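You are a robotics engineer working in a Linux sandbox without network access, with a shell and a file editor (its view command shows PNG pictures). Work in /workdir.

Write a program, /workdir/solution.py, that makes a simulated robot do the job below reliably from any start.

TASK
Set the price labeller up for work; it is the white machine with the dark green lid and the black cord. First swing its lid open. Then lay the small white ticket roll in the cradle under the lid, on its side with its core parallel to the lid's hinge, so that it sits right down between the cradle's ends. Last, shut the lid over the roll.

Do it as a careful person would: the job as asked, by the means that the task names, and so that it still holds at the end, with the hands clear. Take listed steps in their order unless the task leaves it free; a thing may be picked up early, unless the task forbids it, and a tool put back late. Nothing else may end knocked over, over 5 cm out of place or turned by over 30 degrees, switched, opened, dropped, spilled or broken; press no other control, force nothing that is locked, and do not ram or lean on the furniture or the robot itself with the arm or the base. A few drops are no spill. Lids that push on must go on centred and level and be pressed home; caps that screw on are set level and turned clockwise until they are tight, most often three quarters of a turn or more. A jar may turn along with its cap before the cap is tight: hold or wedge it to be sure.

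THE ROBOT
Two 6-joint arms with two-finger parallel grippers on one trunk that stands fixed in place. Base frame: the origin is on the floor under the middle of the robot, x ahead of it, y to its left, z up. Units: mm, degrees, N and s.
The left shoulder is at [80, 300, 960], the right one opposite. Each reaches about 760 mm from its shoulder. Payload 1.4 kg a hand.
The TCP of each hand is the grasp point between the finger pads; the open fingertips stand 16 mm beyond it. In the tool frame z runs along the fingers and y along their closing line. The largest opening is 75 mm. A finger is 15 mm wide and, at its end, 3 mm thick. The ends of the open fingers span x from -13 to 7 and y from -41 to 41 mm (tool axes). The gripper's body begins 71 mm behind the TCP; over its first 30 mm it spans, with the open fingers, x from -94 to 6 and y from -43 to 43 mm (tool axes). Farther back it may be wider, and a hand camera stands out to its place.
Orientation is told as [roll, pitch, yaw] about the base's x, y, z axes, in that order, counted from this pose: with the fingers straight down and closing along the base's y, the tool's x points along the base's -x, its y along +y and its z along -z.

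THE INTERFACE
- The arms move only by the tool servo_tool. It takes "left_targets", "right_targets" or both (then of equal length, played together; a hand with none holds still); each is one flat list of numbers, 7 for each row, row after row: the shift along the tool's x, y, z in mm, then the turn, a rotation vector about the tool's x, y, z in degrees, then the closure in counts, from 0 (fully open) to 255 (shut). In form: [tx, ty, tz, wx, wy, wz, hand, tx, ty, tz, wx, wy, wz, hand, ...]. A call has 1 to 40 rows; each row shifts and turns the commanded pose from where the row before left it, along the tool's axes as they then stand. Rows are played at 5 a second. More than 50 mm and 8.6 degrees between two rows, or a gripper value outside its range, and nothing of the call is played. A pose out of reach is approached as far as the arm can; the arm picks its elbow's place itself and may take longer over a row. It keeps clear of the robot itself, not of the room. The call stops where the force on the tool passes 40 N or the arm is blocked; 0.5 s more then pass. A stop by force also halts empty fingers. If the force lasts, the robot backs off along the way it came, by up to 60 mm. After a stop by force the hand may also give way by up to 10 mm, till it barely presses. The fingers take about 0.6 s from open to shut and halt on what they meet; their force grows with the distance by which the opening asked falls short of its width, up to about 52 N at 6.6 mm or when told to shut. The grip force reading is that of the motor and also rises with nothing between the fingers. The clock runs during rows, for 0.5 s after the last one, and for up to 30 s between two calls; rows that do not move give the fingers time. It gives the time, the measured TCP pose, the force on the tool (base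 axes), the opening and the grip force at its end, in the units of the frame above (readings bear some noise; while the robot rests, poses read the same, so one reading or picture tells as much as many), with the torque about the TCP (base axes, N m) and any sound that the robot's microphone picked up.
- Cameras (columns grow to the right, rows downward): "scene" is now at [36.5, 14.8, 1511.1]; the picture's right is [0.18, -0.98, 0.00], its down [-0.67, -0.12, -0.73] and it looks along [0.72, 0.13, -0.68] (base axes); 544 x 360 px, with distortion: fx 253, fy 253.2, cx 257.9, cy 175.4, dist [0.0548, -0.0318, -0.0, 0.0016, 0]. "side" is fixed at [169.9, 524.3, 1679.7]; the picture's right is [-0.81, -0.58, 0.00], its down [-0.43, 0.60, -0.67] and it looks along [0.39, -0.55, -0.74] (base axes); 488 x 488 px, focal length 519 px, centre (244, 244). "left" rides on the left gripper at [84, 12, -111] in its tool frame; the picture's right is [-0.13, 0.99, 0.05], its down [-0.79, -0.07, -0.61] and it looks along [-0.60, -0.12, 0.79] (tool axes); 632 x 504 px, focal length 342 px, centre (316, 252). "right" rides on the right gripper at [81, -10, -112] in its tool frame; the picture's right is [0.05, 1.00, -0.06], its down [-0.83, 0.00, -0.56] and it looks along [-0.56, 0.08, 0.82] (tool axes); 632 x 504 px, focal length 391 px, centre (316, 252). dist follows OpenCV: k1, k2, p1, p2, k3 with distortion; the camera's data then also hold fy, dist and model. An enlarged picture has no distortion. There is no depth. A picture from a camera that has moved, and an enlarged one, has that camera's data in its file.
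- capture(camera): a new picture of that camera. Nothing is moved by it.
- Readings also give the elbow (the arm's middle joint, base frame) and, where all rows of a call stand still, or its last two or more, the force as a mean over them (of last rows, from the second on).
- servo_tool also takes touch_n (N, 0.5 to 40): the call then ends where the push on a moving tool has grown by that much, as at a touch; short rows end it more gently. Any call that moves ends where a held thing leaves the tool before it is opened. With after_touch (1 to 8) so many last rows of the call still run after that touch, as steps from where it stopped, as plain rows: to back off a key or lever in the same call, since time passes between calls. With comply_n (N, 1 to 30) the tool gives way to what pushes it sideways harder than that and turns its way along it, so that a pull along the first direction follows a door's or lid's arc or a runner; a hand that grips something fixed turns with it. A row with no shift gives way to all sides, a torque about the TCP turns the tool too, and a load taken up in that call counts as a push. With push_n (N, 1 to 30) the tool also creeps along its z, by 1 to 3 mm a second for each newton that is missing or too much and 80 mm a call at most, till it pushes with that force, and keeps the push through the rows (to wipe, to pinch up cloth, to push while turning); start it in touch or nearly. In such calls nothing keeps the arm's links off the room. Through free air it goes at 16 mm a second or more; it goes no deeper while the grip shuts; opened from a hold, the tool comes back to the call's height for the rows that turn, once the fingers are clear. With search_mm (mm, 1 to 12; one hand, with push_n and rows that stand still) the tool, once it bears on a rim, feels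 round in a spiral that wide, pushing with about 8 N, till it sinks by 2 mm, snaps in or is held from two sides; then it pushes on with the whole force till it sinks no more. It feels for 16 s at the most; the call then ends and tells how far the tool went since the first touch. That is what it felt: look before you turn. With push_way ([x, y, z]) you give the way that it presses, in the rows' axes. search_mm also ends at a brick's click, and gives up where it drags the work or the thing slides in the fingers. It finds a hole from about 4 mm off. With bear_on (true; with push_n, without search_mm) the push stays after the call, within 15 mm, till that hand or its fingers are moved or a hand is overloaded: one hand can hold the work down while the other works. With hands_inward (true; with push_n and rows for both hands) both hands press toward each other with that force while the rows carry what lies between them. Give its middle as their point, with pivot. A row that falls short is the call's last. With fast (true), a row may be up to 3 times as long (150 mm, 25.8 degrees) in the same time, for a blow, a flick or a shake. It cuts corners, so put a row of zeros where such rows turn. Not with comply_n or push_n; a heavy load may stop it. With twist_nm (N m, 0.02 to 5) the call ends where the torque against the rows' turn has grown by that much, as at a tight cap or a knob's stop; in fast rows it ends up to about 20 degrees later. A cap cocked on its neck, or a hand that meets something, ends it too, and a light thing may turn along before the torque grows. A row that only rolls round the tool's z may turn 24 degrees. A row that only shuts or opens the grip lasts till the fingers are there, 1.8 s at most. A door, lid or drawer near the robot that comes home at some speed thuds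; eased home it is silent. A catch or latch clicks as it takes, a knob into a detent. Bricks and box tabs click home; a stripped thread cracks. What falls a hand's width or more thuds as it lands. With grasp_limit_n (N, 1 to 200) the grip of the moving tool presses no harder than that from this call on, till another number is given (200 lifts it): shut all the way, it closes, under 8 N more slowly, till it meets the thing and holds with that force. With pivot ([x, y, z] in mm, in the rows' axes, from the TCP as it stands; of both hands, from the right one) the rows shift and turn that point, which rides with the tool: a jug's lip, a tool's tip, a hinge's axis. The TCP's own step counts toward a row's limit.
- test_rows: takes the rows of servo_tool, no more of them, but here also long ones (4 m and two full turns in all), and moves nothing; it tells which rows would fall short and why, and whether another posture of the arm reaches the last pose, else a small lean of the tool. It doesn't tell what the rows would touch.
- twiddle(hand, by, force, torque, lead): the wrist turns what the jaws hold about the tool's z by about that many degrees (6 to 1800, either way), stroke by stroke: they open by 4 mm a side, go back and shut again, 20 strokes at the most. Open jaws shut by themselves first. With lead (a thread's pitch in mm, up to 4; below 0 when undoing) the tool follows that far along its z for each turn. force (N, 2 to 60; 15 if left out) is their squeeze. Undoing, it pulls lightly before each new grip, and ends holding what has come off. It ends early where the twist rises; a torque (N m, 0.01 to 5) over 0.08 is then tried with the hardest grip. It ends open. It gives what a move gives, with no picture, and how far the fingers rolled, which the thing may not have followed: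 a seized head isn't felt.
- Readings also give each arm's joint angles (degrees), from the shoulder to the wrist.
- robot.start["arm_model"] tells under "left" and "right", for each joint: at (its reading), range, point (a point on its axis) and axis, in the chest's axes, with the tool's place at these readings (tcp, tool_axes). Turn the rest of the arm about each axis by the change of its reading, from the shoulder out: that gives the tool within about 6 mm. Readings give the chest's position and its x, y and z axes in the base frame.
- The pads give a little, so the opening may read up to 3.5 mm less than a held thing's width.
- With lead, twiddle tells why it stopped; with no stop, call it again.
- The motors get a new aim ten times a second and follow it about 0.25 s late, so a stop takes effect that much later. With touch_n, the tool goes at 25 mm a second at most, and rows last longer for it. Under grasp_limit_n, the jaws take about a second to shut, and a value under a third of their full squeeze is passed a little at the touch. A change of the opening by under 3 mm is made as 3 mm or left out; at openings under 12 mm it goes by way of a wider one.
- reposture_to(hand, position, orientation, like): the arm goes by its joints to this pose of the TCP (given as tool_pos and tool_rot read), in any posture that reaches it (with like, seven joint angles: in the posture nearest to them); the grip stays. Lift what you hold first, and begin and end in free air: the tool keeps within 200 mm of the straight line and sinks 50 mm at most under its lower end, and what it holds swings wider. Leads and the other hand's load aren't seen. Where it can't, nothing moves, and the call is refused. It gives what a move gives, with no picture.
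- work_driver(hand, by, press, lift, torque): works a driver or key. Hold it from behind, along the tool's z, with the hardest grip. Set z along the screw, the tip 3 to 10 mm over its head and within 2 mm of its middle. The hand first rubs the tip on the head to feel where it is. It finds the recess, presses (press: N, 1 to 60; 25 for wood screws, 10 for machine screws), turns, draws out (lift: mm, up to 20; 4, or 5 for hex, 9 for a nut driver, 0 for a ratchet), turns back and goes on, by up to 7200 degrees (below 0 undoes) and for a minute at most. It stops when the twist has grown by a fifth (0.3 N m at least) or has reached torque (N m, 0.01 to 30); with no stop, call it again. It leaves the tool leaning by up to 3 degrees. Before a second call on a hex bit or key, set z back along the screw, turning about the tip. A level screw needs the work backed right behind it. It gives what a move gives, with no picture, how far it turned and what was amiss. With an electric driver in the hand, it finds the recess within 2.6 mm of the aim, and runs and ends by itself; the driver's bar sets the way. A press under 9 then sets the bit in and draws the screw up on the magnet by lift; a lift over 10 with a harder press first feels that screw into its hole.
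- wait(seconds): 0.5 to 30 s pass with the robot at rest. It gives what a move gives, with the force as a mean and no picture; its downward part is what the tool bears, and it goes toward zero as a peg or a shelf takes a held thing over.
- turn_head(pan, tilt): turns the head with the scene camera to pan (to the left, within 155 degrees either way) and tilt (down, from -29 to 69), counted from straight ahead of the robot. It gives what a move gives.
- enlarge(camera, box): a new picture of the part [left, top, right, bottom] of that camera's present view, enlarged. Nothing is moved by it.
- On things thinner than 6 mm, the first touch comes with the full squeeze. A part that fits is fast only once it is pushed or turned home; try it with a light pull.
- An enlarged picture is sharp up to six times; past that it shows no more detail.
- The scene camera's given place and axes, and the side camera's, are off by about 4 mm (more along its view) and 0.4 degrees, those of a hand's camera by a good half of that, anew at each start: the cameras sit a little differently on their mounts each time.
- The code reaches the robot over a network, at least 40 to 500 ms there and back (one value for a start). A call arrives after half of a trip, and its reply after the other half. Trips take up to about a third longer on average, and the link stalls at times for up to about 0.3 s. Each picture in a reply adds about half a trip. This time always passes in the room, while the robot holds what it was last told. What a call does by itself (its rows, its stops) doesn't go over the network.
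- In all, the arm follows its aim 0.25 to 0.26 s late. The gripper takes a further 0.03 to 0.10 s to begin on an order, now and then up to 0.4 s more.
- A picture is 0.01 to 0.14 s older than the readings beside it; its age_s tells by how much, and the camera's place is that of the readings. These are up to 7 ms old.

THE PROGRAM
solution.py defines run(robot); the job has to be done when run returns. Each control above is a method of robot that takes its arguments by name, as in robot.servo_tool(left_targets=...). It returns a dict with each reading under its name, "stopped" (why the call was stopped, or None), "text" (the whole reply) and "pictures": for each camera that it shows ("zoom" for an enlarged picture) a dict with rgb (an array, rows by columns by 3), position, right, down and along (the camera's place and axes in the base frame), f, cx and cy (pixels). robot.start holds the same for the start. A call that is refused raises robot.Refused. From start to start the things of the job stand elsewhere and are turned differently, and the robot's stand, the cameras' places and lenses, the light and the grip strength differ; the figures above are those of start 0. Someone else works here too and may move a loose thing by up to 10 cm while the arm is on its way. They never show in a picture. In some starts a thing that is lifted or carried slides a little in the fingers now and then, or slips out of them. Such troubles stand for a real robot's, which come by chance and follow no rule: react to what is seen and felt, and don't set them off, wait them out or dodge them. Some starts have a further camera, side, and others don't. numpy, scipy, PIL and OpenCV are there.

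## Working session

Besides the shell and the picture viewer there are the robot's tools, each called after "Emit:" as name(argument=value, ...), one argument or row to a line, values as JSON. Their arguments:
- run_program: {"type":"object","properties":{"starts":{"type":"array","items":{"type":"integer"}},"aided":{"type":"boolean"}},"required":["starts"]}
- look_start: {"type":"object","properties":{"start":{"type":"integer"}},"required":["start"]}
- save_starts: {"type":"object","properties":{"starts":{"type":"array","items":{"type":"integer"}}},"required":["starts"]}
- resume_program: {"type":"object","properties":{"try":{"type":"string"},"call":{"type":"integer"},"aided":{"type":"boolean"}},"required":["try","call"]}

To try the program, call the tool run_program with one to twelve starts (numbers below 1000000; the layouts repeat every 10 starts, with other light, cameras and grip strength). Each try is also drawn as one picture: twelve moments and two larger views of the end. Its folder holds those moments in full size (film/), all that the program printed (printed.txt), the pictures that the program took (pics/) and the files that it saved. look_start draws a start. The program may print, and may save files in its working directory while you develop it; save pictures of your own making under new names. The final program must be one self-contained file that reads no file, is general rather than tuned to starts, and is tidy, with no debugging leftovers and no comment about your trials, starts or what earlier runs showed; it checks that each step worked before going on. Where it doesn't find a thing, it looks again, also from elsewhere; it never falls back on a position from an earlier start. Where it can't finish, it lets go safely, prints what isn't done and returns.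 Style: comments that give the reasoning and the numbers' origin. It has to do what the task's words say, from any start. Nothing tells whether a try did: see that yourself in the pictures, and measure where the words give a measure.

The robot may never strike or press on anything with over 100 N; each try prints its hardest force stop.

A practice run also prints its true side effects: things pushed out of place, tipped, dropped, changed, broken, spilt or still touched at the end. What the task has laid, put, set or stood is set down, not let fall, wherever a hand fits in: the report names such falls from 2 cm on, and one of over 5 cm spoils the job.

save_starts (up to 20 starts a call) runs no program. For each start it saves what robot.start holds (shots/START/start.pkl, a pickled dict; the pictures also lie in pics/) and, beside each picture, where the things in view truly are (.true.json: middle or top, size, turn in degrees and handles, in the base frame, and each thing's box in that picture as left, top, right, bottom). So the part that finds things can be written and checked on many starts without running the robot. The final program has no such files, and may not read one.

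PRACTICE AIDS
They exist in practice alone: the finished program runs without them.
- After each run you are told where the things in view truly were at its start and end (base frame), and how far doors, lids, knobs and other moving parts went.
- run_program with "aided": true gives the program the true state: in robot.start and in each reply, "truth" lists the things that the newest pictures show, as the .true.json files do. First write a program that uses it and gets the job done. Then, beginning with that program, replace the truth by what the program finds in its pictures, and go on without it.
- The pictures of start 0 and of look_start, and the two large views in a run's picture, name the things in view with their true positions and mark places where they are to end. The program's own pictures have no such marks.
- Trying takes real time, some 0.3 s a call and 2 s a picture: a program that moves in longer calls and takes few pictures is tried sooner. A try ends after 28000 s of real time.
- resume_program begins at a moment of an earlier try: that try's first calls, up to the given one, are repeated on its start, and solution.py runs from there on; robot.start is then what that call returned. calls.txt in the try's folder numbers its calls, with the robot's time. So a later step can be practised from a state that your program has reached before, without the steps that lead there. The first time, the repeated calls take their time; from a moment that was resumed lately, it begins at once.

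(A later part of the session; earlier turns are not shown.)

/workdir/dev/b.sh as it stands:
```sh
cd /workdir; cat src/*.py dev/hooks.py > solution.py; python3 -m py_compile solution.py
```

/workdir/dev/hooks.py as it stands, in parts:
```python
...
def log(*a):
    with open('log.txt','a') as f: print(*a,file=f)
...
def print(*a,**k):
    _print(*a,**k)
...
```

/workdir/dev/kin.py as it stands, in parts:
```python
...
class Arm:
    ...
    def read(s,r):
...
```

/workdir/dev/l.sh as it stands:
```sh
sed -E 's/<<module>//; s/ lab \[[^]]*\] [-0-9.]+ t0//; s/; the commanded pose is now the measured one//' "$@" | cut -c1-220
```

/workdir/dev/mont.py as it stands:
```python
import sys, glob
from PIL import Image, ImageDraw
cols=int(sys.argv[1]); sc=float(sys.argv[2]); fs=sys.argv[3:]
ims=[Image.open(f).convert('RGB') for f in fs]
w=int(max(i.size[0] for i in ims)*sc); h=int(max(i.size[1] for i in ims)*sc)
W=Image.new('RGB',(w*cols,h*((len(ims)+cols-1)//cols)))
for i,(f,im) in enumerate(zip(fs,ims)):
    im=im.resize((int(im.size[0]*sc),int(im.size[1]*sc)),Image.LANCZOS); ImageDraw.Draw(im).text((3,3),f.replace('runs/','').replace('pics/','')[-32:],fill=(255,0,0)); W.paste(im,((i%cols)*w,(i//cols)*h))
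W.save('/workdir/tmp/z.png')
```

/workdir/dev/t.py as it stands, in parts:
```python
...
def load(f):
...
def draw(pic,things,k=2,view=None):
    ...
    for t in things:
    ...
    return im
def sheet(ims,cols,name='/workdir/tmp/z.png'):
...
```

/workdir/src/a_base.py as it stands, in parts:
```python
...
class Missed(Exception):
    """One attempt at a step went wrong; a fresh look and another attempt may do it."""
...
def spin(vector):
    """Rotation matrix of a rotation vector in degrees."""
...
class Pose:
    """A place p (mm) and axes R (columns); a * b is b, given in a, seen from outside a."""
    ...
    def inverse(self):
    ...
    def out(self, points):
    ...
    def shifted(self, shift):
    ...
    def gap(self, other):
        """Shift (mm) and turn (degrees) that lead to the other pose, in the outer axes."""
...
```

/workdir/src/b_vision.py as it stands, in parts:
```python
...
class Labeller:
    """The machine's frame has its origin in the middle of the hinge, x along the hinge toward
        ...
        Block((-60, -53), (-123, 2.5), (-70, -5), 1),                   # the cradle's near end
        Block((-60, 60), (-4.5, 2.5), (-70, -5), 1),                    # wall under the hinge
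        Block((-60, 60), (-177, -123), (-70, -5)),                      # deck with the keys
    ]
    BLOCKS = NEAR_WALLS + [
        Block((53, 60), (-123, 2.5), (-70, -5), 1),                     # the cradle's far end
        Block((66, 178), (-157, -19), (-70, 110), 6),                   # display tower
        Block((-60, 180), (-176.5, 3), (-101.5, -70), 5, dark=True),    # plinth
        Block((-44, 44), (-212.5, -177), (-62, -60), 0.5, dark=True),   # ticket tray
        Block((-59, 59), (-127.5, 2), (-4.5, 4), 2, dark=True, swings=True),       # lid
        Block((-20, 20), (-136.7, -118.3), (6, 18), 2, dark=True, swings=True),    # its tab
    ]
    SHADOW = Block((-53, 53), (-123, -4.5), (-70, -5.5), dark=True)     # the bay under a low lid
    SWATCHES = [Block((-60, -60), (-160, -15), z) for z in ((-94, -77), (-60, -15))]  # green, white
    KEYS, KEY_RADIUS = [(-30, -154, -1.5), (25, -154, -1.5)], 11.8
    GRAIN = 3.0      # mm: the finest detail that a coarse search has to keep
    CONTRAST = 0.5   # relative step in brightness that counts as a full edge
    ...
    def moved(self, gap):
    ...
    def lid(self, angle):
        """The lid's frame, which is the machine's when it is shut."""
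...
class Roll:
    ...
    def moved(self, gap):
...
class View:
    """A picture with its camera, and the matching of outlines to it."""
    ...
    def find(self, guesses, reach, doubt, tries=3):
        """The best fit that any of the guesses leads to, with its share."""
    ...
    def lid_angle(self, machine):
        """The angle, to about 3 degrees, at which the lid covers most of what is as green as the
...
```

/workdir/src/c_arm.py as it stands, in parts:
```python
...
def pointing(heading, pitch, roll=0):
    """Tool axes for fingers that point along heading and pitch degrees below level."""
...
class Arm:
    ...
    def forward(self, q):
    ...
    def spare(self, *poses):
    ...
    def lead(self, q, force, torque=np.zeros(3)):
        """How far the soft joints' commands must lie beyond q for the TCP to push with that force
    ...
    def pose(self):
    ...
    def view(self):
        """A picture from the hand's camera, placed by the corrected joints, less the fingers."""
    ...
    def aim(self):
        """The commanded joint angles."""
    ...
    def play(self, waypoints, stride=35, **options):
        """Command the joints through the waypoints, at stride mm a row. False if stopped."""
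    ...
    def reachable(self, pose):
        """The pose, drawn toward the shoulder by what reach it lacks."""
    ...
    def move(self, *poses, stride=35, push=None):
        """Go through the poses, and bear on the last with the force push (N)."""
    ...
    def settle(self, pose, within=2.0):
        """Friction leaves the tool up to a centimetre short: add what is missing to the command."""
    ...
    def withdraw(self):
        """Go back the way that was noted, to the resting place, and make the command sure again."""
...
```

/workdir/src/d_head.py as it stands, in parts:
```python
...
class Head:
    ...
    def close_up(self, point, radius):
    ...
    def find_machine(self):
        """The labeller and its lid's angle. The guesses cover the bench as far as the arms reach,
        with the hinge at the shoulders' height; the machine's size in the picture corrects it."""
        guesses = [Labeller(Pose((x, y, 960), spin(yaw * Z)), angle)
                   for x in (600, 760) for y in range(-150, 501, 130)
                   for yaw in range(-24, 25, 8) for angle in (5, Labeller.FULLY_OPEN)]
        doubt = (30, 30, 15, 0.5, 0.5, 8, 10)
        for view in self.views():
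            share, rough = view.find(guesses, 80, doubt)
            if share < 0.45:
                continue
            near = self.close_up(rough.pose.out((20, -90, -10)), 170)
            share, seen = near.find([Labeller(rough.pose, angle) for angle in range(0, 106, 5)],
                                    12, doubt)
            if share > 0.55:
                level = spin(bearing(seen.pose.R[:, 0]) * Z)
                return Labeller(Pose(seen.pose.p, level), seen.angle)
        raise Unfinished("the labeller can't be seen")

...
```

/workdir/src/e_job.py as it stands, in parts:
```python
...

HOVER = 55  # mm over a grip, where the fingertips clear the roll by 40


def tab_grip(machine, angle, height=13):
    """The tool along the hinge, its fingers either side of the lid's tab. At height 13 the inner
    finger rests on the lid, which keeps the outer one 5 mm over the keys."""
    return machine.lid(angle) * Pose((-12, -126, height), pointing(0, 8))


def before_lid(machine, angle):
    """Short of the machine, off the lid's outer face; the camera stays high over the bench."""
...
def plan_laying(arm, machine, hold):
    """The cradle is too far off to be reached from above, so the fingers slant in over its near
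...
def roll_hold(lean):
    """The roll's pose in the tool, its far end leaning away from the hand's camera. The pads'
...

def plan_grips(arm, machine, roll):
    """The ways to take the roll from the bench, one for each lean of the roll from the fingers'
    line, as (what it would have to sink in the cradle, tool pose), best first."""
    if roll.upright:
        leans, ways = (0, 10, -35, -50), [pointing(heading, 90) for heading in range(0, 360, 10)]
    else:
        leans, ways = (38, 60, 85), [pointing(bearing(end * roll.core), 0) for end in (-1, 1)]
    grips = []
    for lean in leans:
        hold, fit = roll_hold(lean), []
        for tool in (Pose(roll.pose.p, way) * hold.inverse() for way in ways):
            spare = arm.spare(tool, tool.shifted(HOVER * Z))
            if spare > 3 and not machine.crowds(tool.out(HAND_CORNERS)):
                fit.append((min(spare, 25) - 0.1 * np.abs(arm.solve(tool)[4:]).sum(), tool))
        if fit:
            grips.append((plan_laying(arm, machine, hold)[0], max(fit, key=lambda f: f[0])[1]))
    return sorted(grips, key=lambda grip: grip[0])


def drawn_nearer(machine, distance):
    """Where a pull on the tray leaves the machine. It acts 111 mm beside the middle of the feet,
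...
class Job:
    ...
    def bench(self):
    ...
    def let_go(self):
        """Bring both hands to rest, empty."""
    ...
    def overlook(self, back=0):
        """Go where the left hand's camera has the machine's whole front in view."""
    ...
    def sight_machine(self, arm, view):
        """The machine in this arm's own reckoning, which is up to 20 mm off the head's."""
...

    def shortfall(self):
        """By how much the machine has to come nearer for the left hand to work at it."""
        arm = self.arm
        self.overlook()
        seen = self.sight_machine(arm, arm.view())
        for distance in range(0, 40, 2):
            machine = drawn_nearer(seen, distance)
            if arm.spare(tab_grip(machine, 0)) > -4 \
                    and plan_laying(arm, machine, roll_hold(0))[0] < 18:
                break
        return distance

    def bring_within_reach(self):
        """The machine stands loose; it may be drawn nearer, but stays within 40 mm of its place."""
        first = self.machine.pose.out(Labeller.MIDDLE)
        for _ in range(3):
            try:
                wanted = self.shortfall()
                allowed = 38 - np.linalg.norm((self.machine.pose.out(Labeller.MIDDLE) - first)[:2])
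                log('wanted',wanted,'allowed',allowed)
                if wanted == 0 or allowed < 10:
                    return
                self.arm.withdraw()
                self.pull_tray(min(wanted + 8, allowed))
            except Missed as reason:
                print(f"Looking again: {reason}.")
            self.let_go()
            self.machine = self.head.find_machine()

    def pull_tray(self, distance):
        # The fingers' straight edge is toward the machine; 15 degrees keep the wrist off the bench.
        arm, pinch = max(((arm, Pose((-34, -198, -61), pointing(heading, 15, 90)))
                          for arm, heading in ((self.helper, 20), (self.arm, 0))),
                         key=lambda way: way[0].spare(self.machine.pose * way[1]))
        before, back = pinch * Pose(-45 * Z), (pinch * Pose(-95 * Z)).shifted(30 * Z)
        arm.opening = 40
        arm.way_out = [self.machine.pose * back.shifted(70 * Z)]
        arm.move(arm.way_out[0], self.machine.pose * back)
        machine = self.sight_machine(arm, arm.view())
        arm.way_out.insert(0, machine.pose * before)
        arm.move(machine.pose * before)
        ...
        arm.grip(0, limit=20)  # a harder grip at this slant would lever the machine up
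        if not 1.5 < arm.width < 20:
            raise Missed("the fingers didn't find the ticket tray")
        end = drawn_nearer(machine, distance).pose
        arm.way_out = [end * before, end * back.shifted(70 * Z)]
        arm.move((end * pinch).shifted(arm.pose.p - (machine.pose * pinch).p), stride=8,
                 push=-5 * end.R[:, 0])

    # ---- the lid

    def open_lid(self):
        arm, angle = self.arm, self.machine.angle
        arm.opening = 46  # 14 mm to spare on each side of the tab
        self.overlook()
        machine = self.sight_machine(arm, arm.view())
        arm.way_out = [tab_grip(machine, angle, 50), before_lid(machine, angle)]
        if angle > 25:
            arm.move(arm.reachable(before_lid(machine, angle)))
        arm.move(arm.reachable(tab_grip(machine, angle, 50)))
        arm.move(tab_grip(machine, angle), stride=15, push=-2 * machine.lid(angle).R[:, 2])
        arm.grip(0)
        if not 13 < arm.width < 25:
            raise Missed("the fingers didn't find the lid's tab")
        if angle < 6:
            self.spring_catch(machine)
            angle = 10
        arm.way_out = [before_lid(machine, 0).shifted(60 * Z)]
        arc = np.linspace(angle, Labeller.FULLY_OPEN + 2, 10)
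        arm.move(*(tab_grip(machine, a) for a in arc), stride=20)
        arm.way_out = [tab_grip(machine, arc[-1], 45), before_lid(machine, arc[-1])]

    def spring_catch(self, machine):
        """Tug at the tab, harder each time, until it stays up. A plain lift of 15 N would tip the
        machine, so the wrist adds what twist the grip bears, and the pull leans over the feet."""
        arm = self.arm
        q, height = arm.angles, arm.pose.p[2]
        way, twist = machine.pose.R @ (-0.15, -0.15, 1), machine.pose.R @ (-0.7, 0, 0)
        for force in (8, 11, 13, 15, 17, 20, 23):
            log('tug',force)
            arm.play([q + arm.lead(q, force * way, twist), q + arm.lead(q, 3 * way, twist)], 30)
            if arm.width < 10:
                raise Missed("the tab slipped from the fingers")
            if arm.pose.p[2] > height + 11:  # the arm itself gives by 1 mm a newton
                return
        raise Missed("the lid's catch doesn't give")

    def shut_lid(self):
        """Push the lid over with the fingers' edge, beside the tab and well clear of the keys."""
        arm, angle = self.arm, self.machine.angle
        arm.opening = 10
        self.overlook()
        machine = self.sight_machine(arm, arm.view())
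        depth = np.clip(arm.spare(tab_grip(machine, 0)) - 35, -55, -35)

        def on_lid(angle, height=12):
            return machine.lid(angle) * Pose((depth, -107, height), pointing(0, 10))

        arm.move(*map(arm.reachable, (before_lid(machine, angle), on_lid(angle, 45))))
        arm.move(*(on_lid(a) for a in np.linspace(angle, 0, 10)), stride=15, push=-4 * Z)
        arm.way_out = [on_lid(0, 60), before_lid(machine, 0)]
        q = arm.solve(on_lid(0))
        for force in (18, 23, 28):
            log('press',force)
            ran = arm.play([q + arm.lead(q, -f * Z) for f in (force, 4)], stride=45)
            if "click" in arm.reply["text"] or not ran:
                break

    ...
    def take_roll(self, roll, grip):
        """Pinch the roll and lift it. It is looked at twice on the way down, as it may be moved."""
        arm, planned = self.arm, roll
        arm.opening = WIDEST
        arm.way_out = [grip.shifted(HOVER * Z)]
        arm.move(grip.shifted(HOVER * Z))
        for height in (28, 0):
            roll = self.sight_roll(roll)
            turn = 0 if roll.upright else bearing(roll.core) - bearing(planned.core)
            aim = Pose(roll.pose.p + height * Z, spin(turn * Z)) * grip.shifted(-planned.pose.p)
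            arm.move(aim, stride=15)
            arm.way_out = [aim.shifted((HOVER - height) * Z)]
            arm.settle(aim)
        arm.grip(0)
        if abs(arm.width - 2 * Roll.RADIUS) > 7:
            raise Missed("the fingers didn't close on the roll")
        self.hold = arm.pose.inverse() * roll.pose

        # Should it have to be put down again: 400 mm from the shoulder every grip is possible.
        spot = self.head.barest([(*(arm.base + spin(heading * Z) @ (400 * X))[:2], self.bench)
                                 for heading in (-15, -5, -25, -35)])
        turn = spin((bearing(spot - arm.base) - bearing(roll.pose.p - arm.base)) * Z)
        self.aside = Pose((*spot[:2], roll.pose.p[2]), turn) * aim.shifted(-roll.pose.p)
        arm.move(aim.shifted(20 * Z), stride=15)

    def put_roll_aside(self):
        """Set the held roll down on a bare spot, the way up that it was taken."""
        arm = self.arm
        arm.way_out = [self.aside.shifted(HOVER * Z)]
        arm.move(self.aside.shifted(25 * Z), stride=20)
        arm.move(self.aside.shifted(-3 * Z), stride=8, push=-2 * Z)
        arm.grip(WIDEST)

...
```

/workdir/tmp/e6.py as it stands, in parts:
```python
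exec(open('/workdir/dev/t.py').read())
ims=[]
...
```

View /workdir/tmp/z.png

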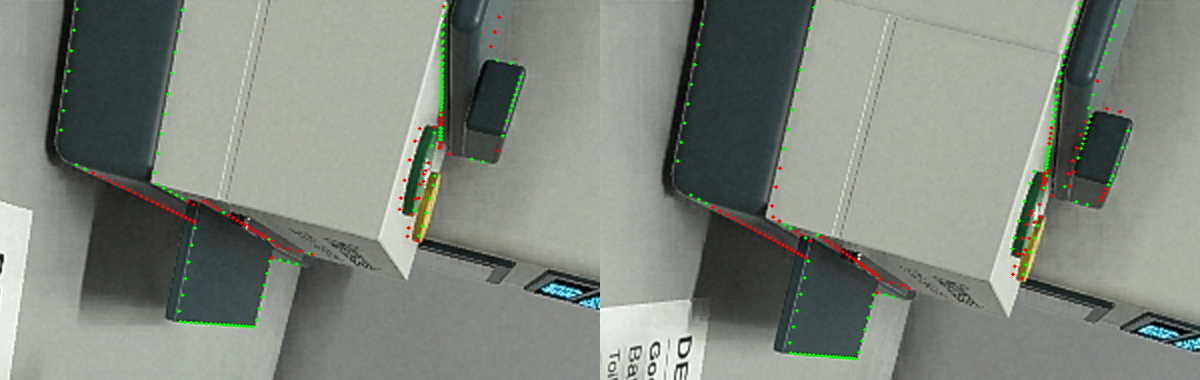

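```bash
cd /workdir && python3 - <<'E'
s=open('src/b_vision.py').read()
s=s.replace("(-62, -60), 0.5, dark=True),   #","(-64, -60), 0.5, dark=True),   #")
open('src/b_vision.py','w').write(s)

s=open('src/d_head.py').read()
a=s.index('            near = self.close_up(rough'); b=s.index('                level = spin')
s=s[:a]+'''            near = self.close_up(rough.pose.out((20, -90, -10)), 170)
            body = near.find([rough], 12, doubt)[1]
            angle = near.lid_angle(body)
            share, seen = near.find([Labeller(body.pose, max(0, angle + off))
                                     for off in (-3, 0, 3)], 5, doubt)
            if share > 0.5:
'''+s[b:]
s=s.replace("for yaw in range(-24, 25, 8)","for yaw in range(-32, 25, 8)")
open('src/d_head.py','w').write(s)

s=open('src/e_job.py').read()
s=s.replace('''def tab_grip(machine, angle, height=13):
    """The tool along the hinge, its fingers either side of the lid's tab. At height 13 the inner
    finger rests on the lid, which keeps the outer one 5 mm over the keys."""
    return machine.lid(angle) * Pose((-12, -126, height), pointing(0, 8))
''','''def tab_grip(machine, angle, height=13, depth=-10):
    """The tool along the hinge, its fingers either side of the lid's tab. At height 13 the inner
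    finger rests on the lid, which keeps the outer one 5 mm over the keys. Level fingers reach
    farthest; 6 degrees keep the hand's camera 20 mm off the bench."""
    return machine.lid(angle) * Pose((depth, -126, height), pointing(0, 6))
''')
s=s.replace('''def plan_grips(arm''','''def hover(grip, height=55):
    """Over a grip and back from it, so that the hand's camera has the roll in the middle."""
    return grip.shifted(height * (Z - grip.R[:, 2] * (1, 1, 0)))


def plan_grips(arm''')
s=s.replace('''HOVER = 55  # mm over a grip, where the fingertips clear the roll by 40


''','')
s=s.replace("tool.shifted(HOVER * Z)","hover(tool)").replace("grip.shifted(HOVER * Z)","hover(grip)").replace("self.aside.shifted(HOVER * Z)","hover(self.aside)")
s=s.replace('''            aim = Pose(roll.pose.p + height * Z, spin(turn * Z)) * grip.shifted(-planned.pose.p)
            arm.move(aim, stride=15)
            arm.way_out = [aim.shifted((HOVER - height) * Z)]
            arm.settle(aim)
''','''            aim = Pose(roll.pose.p, spin(turn * Z)) * grip.shifted(-planned.pose.p)
            arm.move(hover(aim, height), stride=15)
            arm.way_out = [hover(aim)]
            arm.settle(hover(aim, height))
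''')
a=s.index('    def shortfall'); b=s.index('    # ---- the lid')
s=s[:a]+'''    def shortfall(self):
        """By how much the machine has to come nearer for the left hand to work at it."""
        arm = self.arm
        self.overlook()
        seen = self.sight_machine(arm, arm.view())
        for distance in range(0, 50, 2):
            machine = drawn_nearer(seen, distance)
            # An elbow that is all but straight can't steer a force, hence some reach to spare.
            if arm.spare(tab_grip(machine, 0)) > 2 \\
                    and plan_laying(arm, machine, roll_hold(0))[0] < 18:
                break
        return distance

    def bring_within_reach(self):
        """The machine stands loose; it may be drawn nearer, but by less than 5 cm in all."""
        first = self.machine.pose.out(Labeller.MIDDLE)
        for _ in range(3):
            allowed = 42 - np.linalg.norm((self.machine.pose.out(Labeller.MIDDLE) - first)[:2])
            try:
                wanted = self.shortfall() if allowed > 8 else 0
                log('wanted',wanted,'allowed',allowed)
                if wanted == 0:
                    return
                self.arm.withdraw()
                self.pull_tray(min(wanted + 10, allowed))
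            except Missed as reason:
                print(f"Looking again: {reason}.")
            self.let_go()
            self.machine = self.head.find_machine()

    def pull_tray(self, distance):
        """Draw the machine by the outer half of its ticket tray, clear of the tear-off edge. The
        fingers' straight edge is toward the machine; 15 degrees keep the wrist off the bench."""
        def pinch_at(heading):
            return Pose((-34, -203, -62), pointing(heading, 15, 90))

        arm, heading = max((self.helper, 20), (self.arm, 0),
                           key=lambda way: way[0].spare(self.machine.pose * pinch_at(way[1])))
        pinch, look = pinch_at(heading), Pose((-125, -150, 15), pointing(heading + 18, 18, 90))
        before = pinch * Pose(-45 * Z)
        arm.opening = 34
        arm.way_out = [self.machine.pose * look.shifted(50 * Z)]
        arm.move(*arm.way_out, self.machine.pose * look)
        machine = self.sight_machine(arm, arm.view())
        arm.way_out.insert(0, machine.pose * before)
        arm.move(machine.pose * before)
        arm.settle(machine.pose * before, 4)
        arm.move(arm.forward(arm.aim) * Pose(45 * Z), stride=15)
        arm.grip(0, limit=20)  # a harder grip at this slant would lever the machine up
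        if not 2 < arm.width < 20:
            raise Missed("the fingers didn't find the ticket tray")
        drawn = drawn_nearer(machine, distance).pose
        arm.way_out = [drawn * before, drawn * before.shifted((-20, 0, 110))]
        # The feet let go at about 8 N.
        arm.move(drawn * machine.pose.inverse() * arm.pose, stride=8, push=-8 * drawn.R[:, 0])

'''+s[b:]
a=s.index('    def open_lid'); b=s.index('    def shut_lid')
s=s[:a]+'''    def open_lid(self):
        arm, angle = self.arm, self.machine.angle
        arm.opening = 46  # 14 mm to spare on each side of the tab
        self.overlook()
        machine = self.sight_machine(arm, arm.view())
        depth = np.clip(arm.spare(tab_grip(machine, angle, depth=0)) - 7, -22, -8)
        log('depth',depth)
        over, grip = (tab_grip(machine, angle, height, depth) for height in (50, 13))
        arm.way_out = [over, before_lid(machine, angle)]
        if angle > 25:
            arm.move(arm.reachable(before_lid(machine, angle)))
        arm.move(arm.reachable(over))
        arm.move(grip, stride=15, push=-2 * machine.lid(angle).R[:, 2] * (angle < 6))
        arm.grip(0)
        if not 13 < arm.width < 25:
            raise Missed("the fingers didn't find the lid's tab")
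        arm.way_out = [before_lid(machine, 0).shifted(80 * Z)]
        if angle < 6:
            self.spring_catch(machine)
            angle = 10
        arc = np.linspace(angle, Labeller.FULLY_OPEN + 3, 10)
        arm.move(*(arm.reachable(tab_grip(machine, a, depth=depth)) for a in arc), stride=20)
        arm.way_out = [tab_grip(machine, arc[-1], 45, depth), before_lid(machine, arc[-1])]

    def spring_catch(self, machine):
        """Tug at the tab, harder each time, until it stays up. A plain lift of 15 N or more would
        tip the machine, so the pull leans over its feet and the wrist adds what twist the grip
        bears. The lift leaves the weight on the far feet, 0.1 m on: the lean is aimed at those."""
        arm, axes = self.arm, machine.pose.R
        q, height = arm.angles, arm.pose.p[2]

        def tug(force):
            return q + arm.lead(q, axes @ (-0.1, -0.25, 1) * force,
                                axes @ (-0.8, 0, -0.25 * 0.1 * force))

        for force in (8, 11, 13, 14.5, 16, 17.5, 19, 21):
            log('tug',force)
            arm.play([tug(force), tug(3)], stride=30)
            if arm.width < 10:
                raise Missed("the tab slipped from the fingers")
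            if arm.pose.p[2] > height + 11:  # the arm itself gives by 1 mm a newton
                return
        raise Missed("the lid's catch doesn't give")

'''+s[b:]
s=s.replace("for force in (18, 23, 28):","for force in (20, 25, 30):")
open('src/e_job.py','w').write(s)
E
grep -n HOVER src/*.py; sh dev/b.sh
cat > dev/s.py <<'E'
import sys,re,glob
for d in sorted(sum((glob.glob(f'/workdir/runs/{a}*') for a in sys.argv[1:]),[])):
    try: L=open(d+'/log.txt').read().split('\n')
    except FileNotFoundError: continue
    o=[]; last=None
    num=lambda s:[float(x) for x in re.findall(r'-?\d+\.?\d*(?:e[-+]\d+)?',s)]
    for l in L:
        n=num(l); t=None
        if l.startswith('HEAD'):
            t=f'H{n[4]:.0f}' if last and abs(n[0]-last[0])+abs(n[1]-last[1])+abs(n[3]-last[3])<6 else f'H({n[0]:.0f},{n[1]:.0f},{n[3]:.0f}){n[4]:.0f}'; last=n
        elif l.startswith('wanted'): t=f'want{n[0]:.0f}/{n[1]:.0f}'
        elif l.startswith('depth'): t=f'd{n[0]:.0f}'
        elif l.startswith(('tug','press')):
            t=l.replace(' ','')
            if o and o[-1][:3]==t[:3]: o.pop()
        elif l.startswith('sight roll'): t=f'r{n[0]*100:.0f}'
        elif l.startswith('sight'): t=f'm{n[0]*100:.0f}'
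        elif l.startswith('hold'): t=f'h{n[0]*100:.0f}'+(f'({n[1]:.0f},{n[3]:.0f},{n[5]:.0f}°)' if abs(n[1])+abs(n[3])+abs(n[5])>5 else '')
        elif l.startswith('roll'): t=f'ROLL({n[0]:.0f},{n[1]:.0f}{"" if abs(n[5])>.9 else " lying"})'
        elif l.startswith('plan'):
            t=f'sink{n[0]:.0f}'; pz=n[3]
        elif l.startswith('at'): t=f'dz{n[2]-pz:.0f}'
        elif l.startswith('in bay'): t=f'b{n[0]*100:.0f}'+(f'({n[1]:.0f},{n[2]:.0f},{n[5]:.2f})' if n[0]>.6 else '')
        elif l.startswith('PRINT'): t='!!'+l[6:].replace('Looking again: ','')
        elif 'grip<pull' in l: t='tray w'+l.split(' w ')[1].split()[0]
        elif 'grip<put' in l: t='aside'
        if 'stopped' in l or 'approached' in l: t=(t or '')+' STOP['+l.split()[2]+':'+l.split('):')[-1][:28]+']'
        if 'heard' in l: t=(t or '')+' '+l.split('heard: ')[1].split(' stop')[0][:20]+('' if 'shut_lid<' in l else '@'+l.split()[2])
        if t: o.append(t.strip())
    print(d.split('/')[-1],' '.join(o))
E
```

```text
(no output)
```

Emit:
run_program(
  starts=[9,5,1],
  aided=true,
)

```text
start 9: the program ran to its end; ended at 138 s after 103 calls; force stops 0; side effects: none; picture: runs/017_start9/film.png
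truly, at the start (base frame, mm): labeller roll lid middle [773.0, 14.0, 967.0], turned to -0.0 degrees (shut 0.0, open 105.0); ticket roll middle [487.0, 0.0, 890.0], turned 66.0 degrees; delivery note middle [616.0, -200.0, 862.0], turned -97.0 degrees; right bench drawer middle [484.0, 87.0, 742.0], slid to 0.0 (shut 0.0, open 330.0); ink pad middle [779.0, -255.0, 870.0], turned -95.0 degrees; print key middle [734.0, -69.0, 963.0], slid to -0.0 (shut 0.0, open 2.0)
truly, at the end (base frame, mm): labeller roll lid middle [775.0, 107.0, 1031.0], turned to 105.0 degrees (shut 0.0, open 105.0); ticket roll middle [729.0, 33.0, 924.0], turned -106.0 degrees; delivery note middle [616.0, -200.0, 862.0], turned -97.0 degrees; print key middle [690.0, -46.0, 963.0], slid to -0.0 (shut 0.0, open 2.0); ink pad middle [779.0, -255.0, 870.0], turned -95.0 degrees; clear key middle [742.0, -64.0, 963.0], slid to -0.0 (shut 0.0, open 2.0)
truly, parts that move: labeller roll lid turns from 0 (shut) to 105 (open) degrees: -0 at the start, -0 to 105 on the way, 105 at the end; right bench drawer slides from 0 (shut) to 330 (open) mm: 0 at the start, 0 to 0 on the way, 0 at the end; print key slides from 0 (shut) to 2 (open) mm: -0 at the start, -0 to -0 on the way, -0 at the end; clear key slides from 0 (shut) to 2 (open) mm: -0 at the start, -0 to -0 on the way, -0 at the end; surface spray trigger turns from 0 (shut) to 20 (open) degrees: -0 at the start, -0 to -0 on the way, -0 at the end
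Not done: the ticket roll can't be seen on the bench.

start 5: the program ran to its end; ended at 156 s after 85 calls; force stops 0; side effects: none; picture: runs/017_start5/film.png
truly, at the start (base frame, mm): labeller roll lid middle [768.0, 42.0, 980.0], turned to 10.1 degrees (shut 0.0, open 105.0); ticket roll middle [504.0, -40.0, 891.0], turned 85.0 degrees; labeller roll bay top [767.0, 43.0, 898.0], turned 3.0 degrees; delivery note middle [646.0, -195.0, 863.0], turned -87.0 degrees; right bench drawer middle [471.0, 67.0, 743.0], slid to 0.0 (shut 0.0, open 330.0); boxed bulb middle [686.0, 579.0, 920.0], turned -18.0 degrees; ink pad middle [840.0, -254.0, 871.0], turned -79.0 degrees; print key middle [742.0, -47.0, 964.0], slid to -0.0 (shut 0.0, open 2.0)
truly, at the end (base frame, mm): labeller roll lid middle [741.0, 51.0, 968.0], turned to -0.0 degrees (shut 0.0, open 105.0); ticket roll middle [746.0, 55.0, 926.0], turned 82.0 degrees; delivery note middle [646.0, -195.0, 863.0], turned -87.0 degrees; boxed bulb middle [686.0, 579.0, 920.0], turned -18.0 degrees; toilet gel cap middle [714.0, 676.0, 1057.0], turned -117.0 degrees; print key middle [698.0, -30.0, 964.0], slid to -0.0 (shut 0.0, open 2.0); toilet gel bottle middle [714.0, 676.0, 957.0], turned -117.0 degrees; clear key middle [752.0, -38.0, 964.0], slid to -0.0 (shut 0.0, open 2.0); ink pad middle [840.0, -254.0, 871.0], turned -79.0 degrees
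truly, parts that move: labeller roll lid turns from 0 (shut) to 105 (open) degrees: 10.1 at the start, -0 to 105 on the way, -0 at the end; right bench drawer slides from 0 (shut) to 330 (open) mm: 0 at the start, 0 to 0 on the way, 0 at the end; print key slides from 0 (shut) to 2 (open) mm: -0 at the start, -0 to -0 on the way, -0 at the end; clear key slides from 0 (shut) to 2 (open) mm: -0 at the start, -0 to -0 on the way, -0 at the end; surface spray trigger turns from 0 (shut) to 20 (open) degrees: -0 at the start, -0 to -0 on the way, -0 at the end

start 1: the program ran to its end; ended at 117 s after 71 calls; force stops 0; side effects: none; picture: runs/017_start1/film.png
truly, at the start (base frame, mm): labeller roll lid middle [753.0, 69.0, 975.0], turned to -0.0 degrees (shut 0.0, open 105.0); ticket roll middle [481.0, 13.0, 898.0], turned -97.0 degrees; right bench drawer middle [464.0, 143.0, 750.0], slid to 0.0 (shut 0.0, open 330.0); delivery note middle [595.0, -144.0, 869.0], turned -97.0 degrees; ink pad middle [766.0, -186.0, 877.0], turned -88.0 degrees
truly, at the end (base frame, mm): labeller roll lid middle [753.0, 72.0, 975.0], turned to -0.0 degrees (shut 0.0, open 105.0); ticket roll middle [748.0, 74.0, 932.0], turned 82.0 degrees; delivery note middle [595.0, -144.0, 869.0], turned -97.0 degrees; ink pad middle [766.0, -186.0, 877.0], turned -88.0 degrees; boxed bulb middle [767.0, 601.0, 927.0], turned -83.0 degrees; right bench drawer middle [464.0, 143.0, 750.0], slid to 0.0 (shut 0.0, open 330.0); print key middle [712.0, -9.0, 971.0], slid to -0.0 (shut 0.0, open 2.0); clear key middle [766.0, -17.0, 971.0], slid to -0.0 (shut 0.0, open 2.0)
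truly, parts that move: labeller roll lid turns from 0 (shut) to 105 (open) degrees: -0 at the start, -0 to 105 on the way, -0 at the end; right bench drawer slides from 0 (shut) to 330 (open) mm: 0 at the start, 0 to 0 on the way, 0 at the end; print key slides from 0 (shut) to 2 (open) mm: -0 at the start, -0 to -0 on the way, -0 at the end; clear key slides from 0 (shut) to 2 (open) mm: -0 at the start, -0 to -0 on the way, -0 at the end; surface spray trigger turns from 0 (shut) to 20 (open) degrees: -0 at the start, -0 to -0 on the way, -0 at the end
```

```bash
cd /workdir; python3 dev/s.py 017
```

```text
017_start1 H(761,136,-6)-0 m85 want0/42 m82 d-8 tug14.5 H106 b29 ROLL(482,11) r91 r93 aside H106 b31 ROLL(444,187) r99 r94 h97 m78 sink17 h98 sink18 dz1 H106 b90(-5,-65,-0.01) m81 press20 click H(763,139,-7)-0
017_start5 H(760,112,2)10 m81 want30/42 m63 tray w10.6 H(747,120,-9)10 m83 want0/11 m81 d-8 H103 b50 ROLL(487,-41) r91 r96 aside H103 b50 ROLL(435,198) r97 r96 h89 m87 sink17 h98 sink18 dz-2 H103 b94(4,-62,0.02) m85 press20 click H-0
017_start9 H(778,74,-7)-0 m84 want46/42 m74 tray w9.2 H(762,85,-18)-0 want0/7 m80 d-8 tug14.5 H(769,83,-20)106 b50 ROLL(467,-4) r88 r91 aside H106 b50 ROLL(417,190) r93 r94 h94 m66 sink22 h95 sink23 dz0 H106 b42 !!Not done: the ticket roll can't be seen on the bench.
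```

```bash
cd /workdir && sh dev/l.sh runs/017_start9/log.txt | sed -n '/^plan/,$p' | sed -E 's/ F \[[^]]*\]//' | cut -c1-160; python3 - <<'E'
exec(open('/workdir/dev/t.py').read())
ims=[]
for d in ('017_start9','017_start5','017_start1'):
    fs=[f for f in sorted(glob.glob(f'runs/{d}/pics/*_zoom.png'))]
    print(d,[(f[-12:-9],round(json.load(open(f.replace('.png','.json')))['f'])) for f in fs][:12])
E
```

```text
plan 21.75824688245759 [-20.3 -65.   -9.4] [ 0.9  0.  -0.3] [  8.  -64.7 -20.2]
l 115.6 move<lay_roll at [ 723.3   34.6 1030.7] lag [-4.7 -0.1 -7.7] w 55.0 lid 105.0 @[769, 90, 966] roll [731, 17, 1008] t73
hold 0.95 [-1.1  0.2  0.   0.1 -0.4  0. ] [-0.7  0.6 30.4]
plan 22.942703883023462 [-20.7 -65.   -9.3] [ 0.9  0.  -0.3] [  8.1 -64.4 -19.1]
l 118.8 move<lay_roll at [732.   32.1 970.6] lag [ 1.2 -2.1 19.5] w 55.0 lid 105.0 @[769, 90, 966] roll [741, 12, 944] t67
at [-24.  -66.6  -9.3]
l 119.8 grip<lay_roll at [734.1  36.4 971.4] lag [ 3.5  2.1 20.6] w 66.0 lid 105.0 @[769, 90, 966] roll [729, 33, 924] t90
l 125.0 withdraw<let_go at [ 437.   420.1 1052. ] lag [6.3 0.2 2.2] w 66.0 lid 105.0 @[769, 90, 966] roll [729, 33, 924] t90
HEAD machine [769.1  83.1 962.9] -19.4 106.0
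in bay 0.42 [ 37.1 -63.  -42. ] [1.0, 0.06, -0.01]
PRINT Not done: the ticket roll can't be seen on the bench.
017_start9 [('004', 929), ('024', 911), ('045', 919), ('046', 1853), ('048', 1478), ('073', 919), ('074', 1853), ('076', 1456), ('098', 919), ('099', 1853), ('101', 2373), ('102', 1819)]
017_start5 [('005', 985), ('024', 957), ('041', 947), ('042', 1911), ('044', 1479), ('070', 947), ('071', 1911), ('073', 1415), ('095', 947), ('096', 1911), ('107', 957)]
017_start1 [('004', 937), ('026', 937), ('027', 1873), ('029', 1447), ('048', 937), ('049', 1873), ('051', 1354), ('075', 937), ('076', 1873), ('088', 937)]
```

```bash
cd /workdir && python3 dev/mont.py 3 0.8 runs/017_start9/pics/099_zoom.png runs/017_start9/pics/074_zoom.png runs/017_start5/pics/096_zoom.png
```

```text
(no output)
```

View /workdir/tmp/z.png

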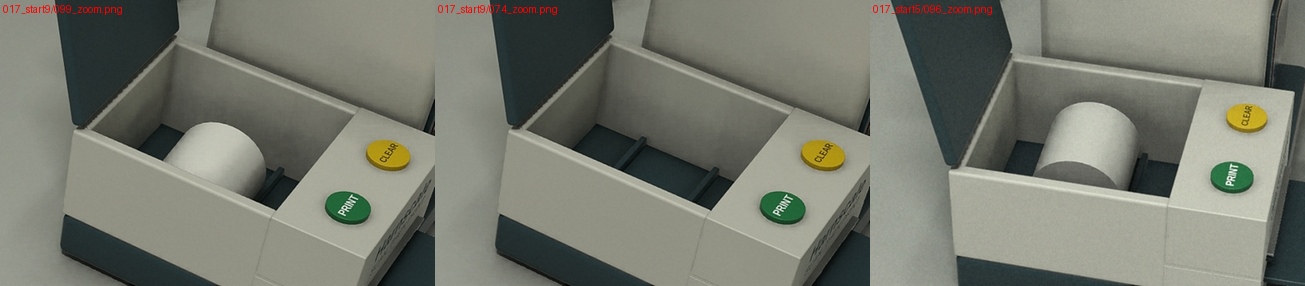

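```bash
cd /workdir && grep -A1 -E '^sight [0-9]' runs/017_start9/log.txt | grep -v '^--'; cat > tmp/e6.py <<'E'
exec(open('/workdir/dev/t.py').read())
ims=[]
fs=sorted(glob.glob('runs/017_start9/pics/*_left.png'))[-2:]
for f in fs:
    p=load(f); v=View(p); g=Labeller(Pose((769.1,83.1,963),spin(-19.5*Z)),105)
    s,m=v.find([g.moved(np.r_[0,0,0,t,0,0,0]) for t in (-4,0,4)],35,(30,30,30,5,5,5,3)); print(s,g.pose.gap(m.pose),m.angle)
    ims.append(draw(p,[m],1))
sheet(ims,2)
E
python3 tmp/e6.py
```

```text
sight 0.84 [  8.3  15.5 -15.    0.3   2.9  -0.6] 0.3
   -> [797.3  90.1 967.6] [-2.9  1.2  0.8]
sight 0.74 [-7.8  9.5  8.9  0.3 -1.1  1.7] 0.1
   -> [775.8  75.6 967.2] [ 1.  -1.6  0.5]
sight 0.8 [21.5 12.4 -2.1 -0.3  0.   0.2] 0.2
   -> [783.3  97.1 962.9] [-2.8  1.1  1.1]
sight 0.66 [ 6.3 17.4 15.2  0.2  0.3  2.5] 104.5
   -> [776.8  86.9 979.9] [-4.4  0.5  2.9]
0.780952380952381 [  4.4   8.7 -17.2   0.7   4.2  -0. ] 106.00507055770737
0.8272727272727273 [ 9.9 16.9 -3.7  0.1  2.9 -0.3] 105.00210551684238
```

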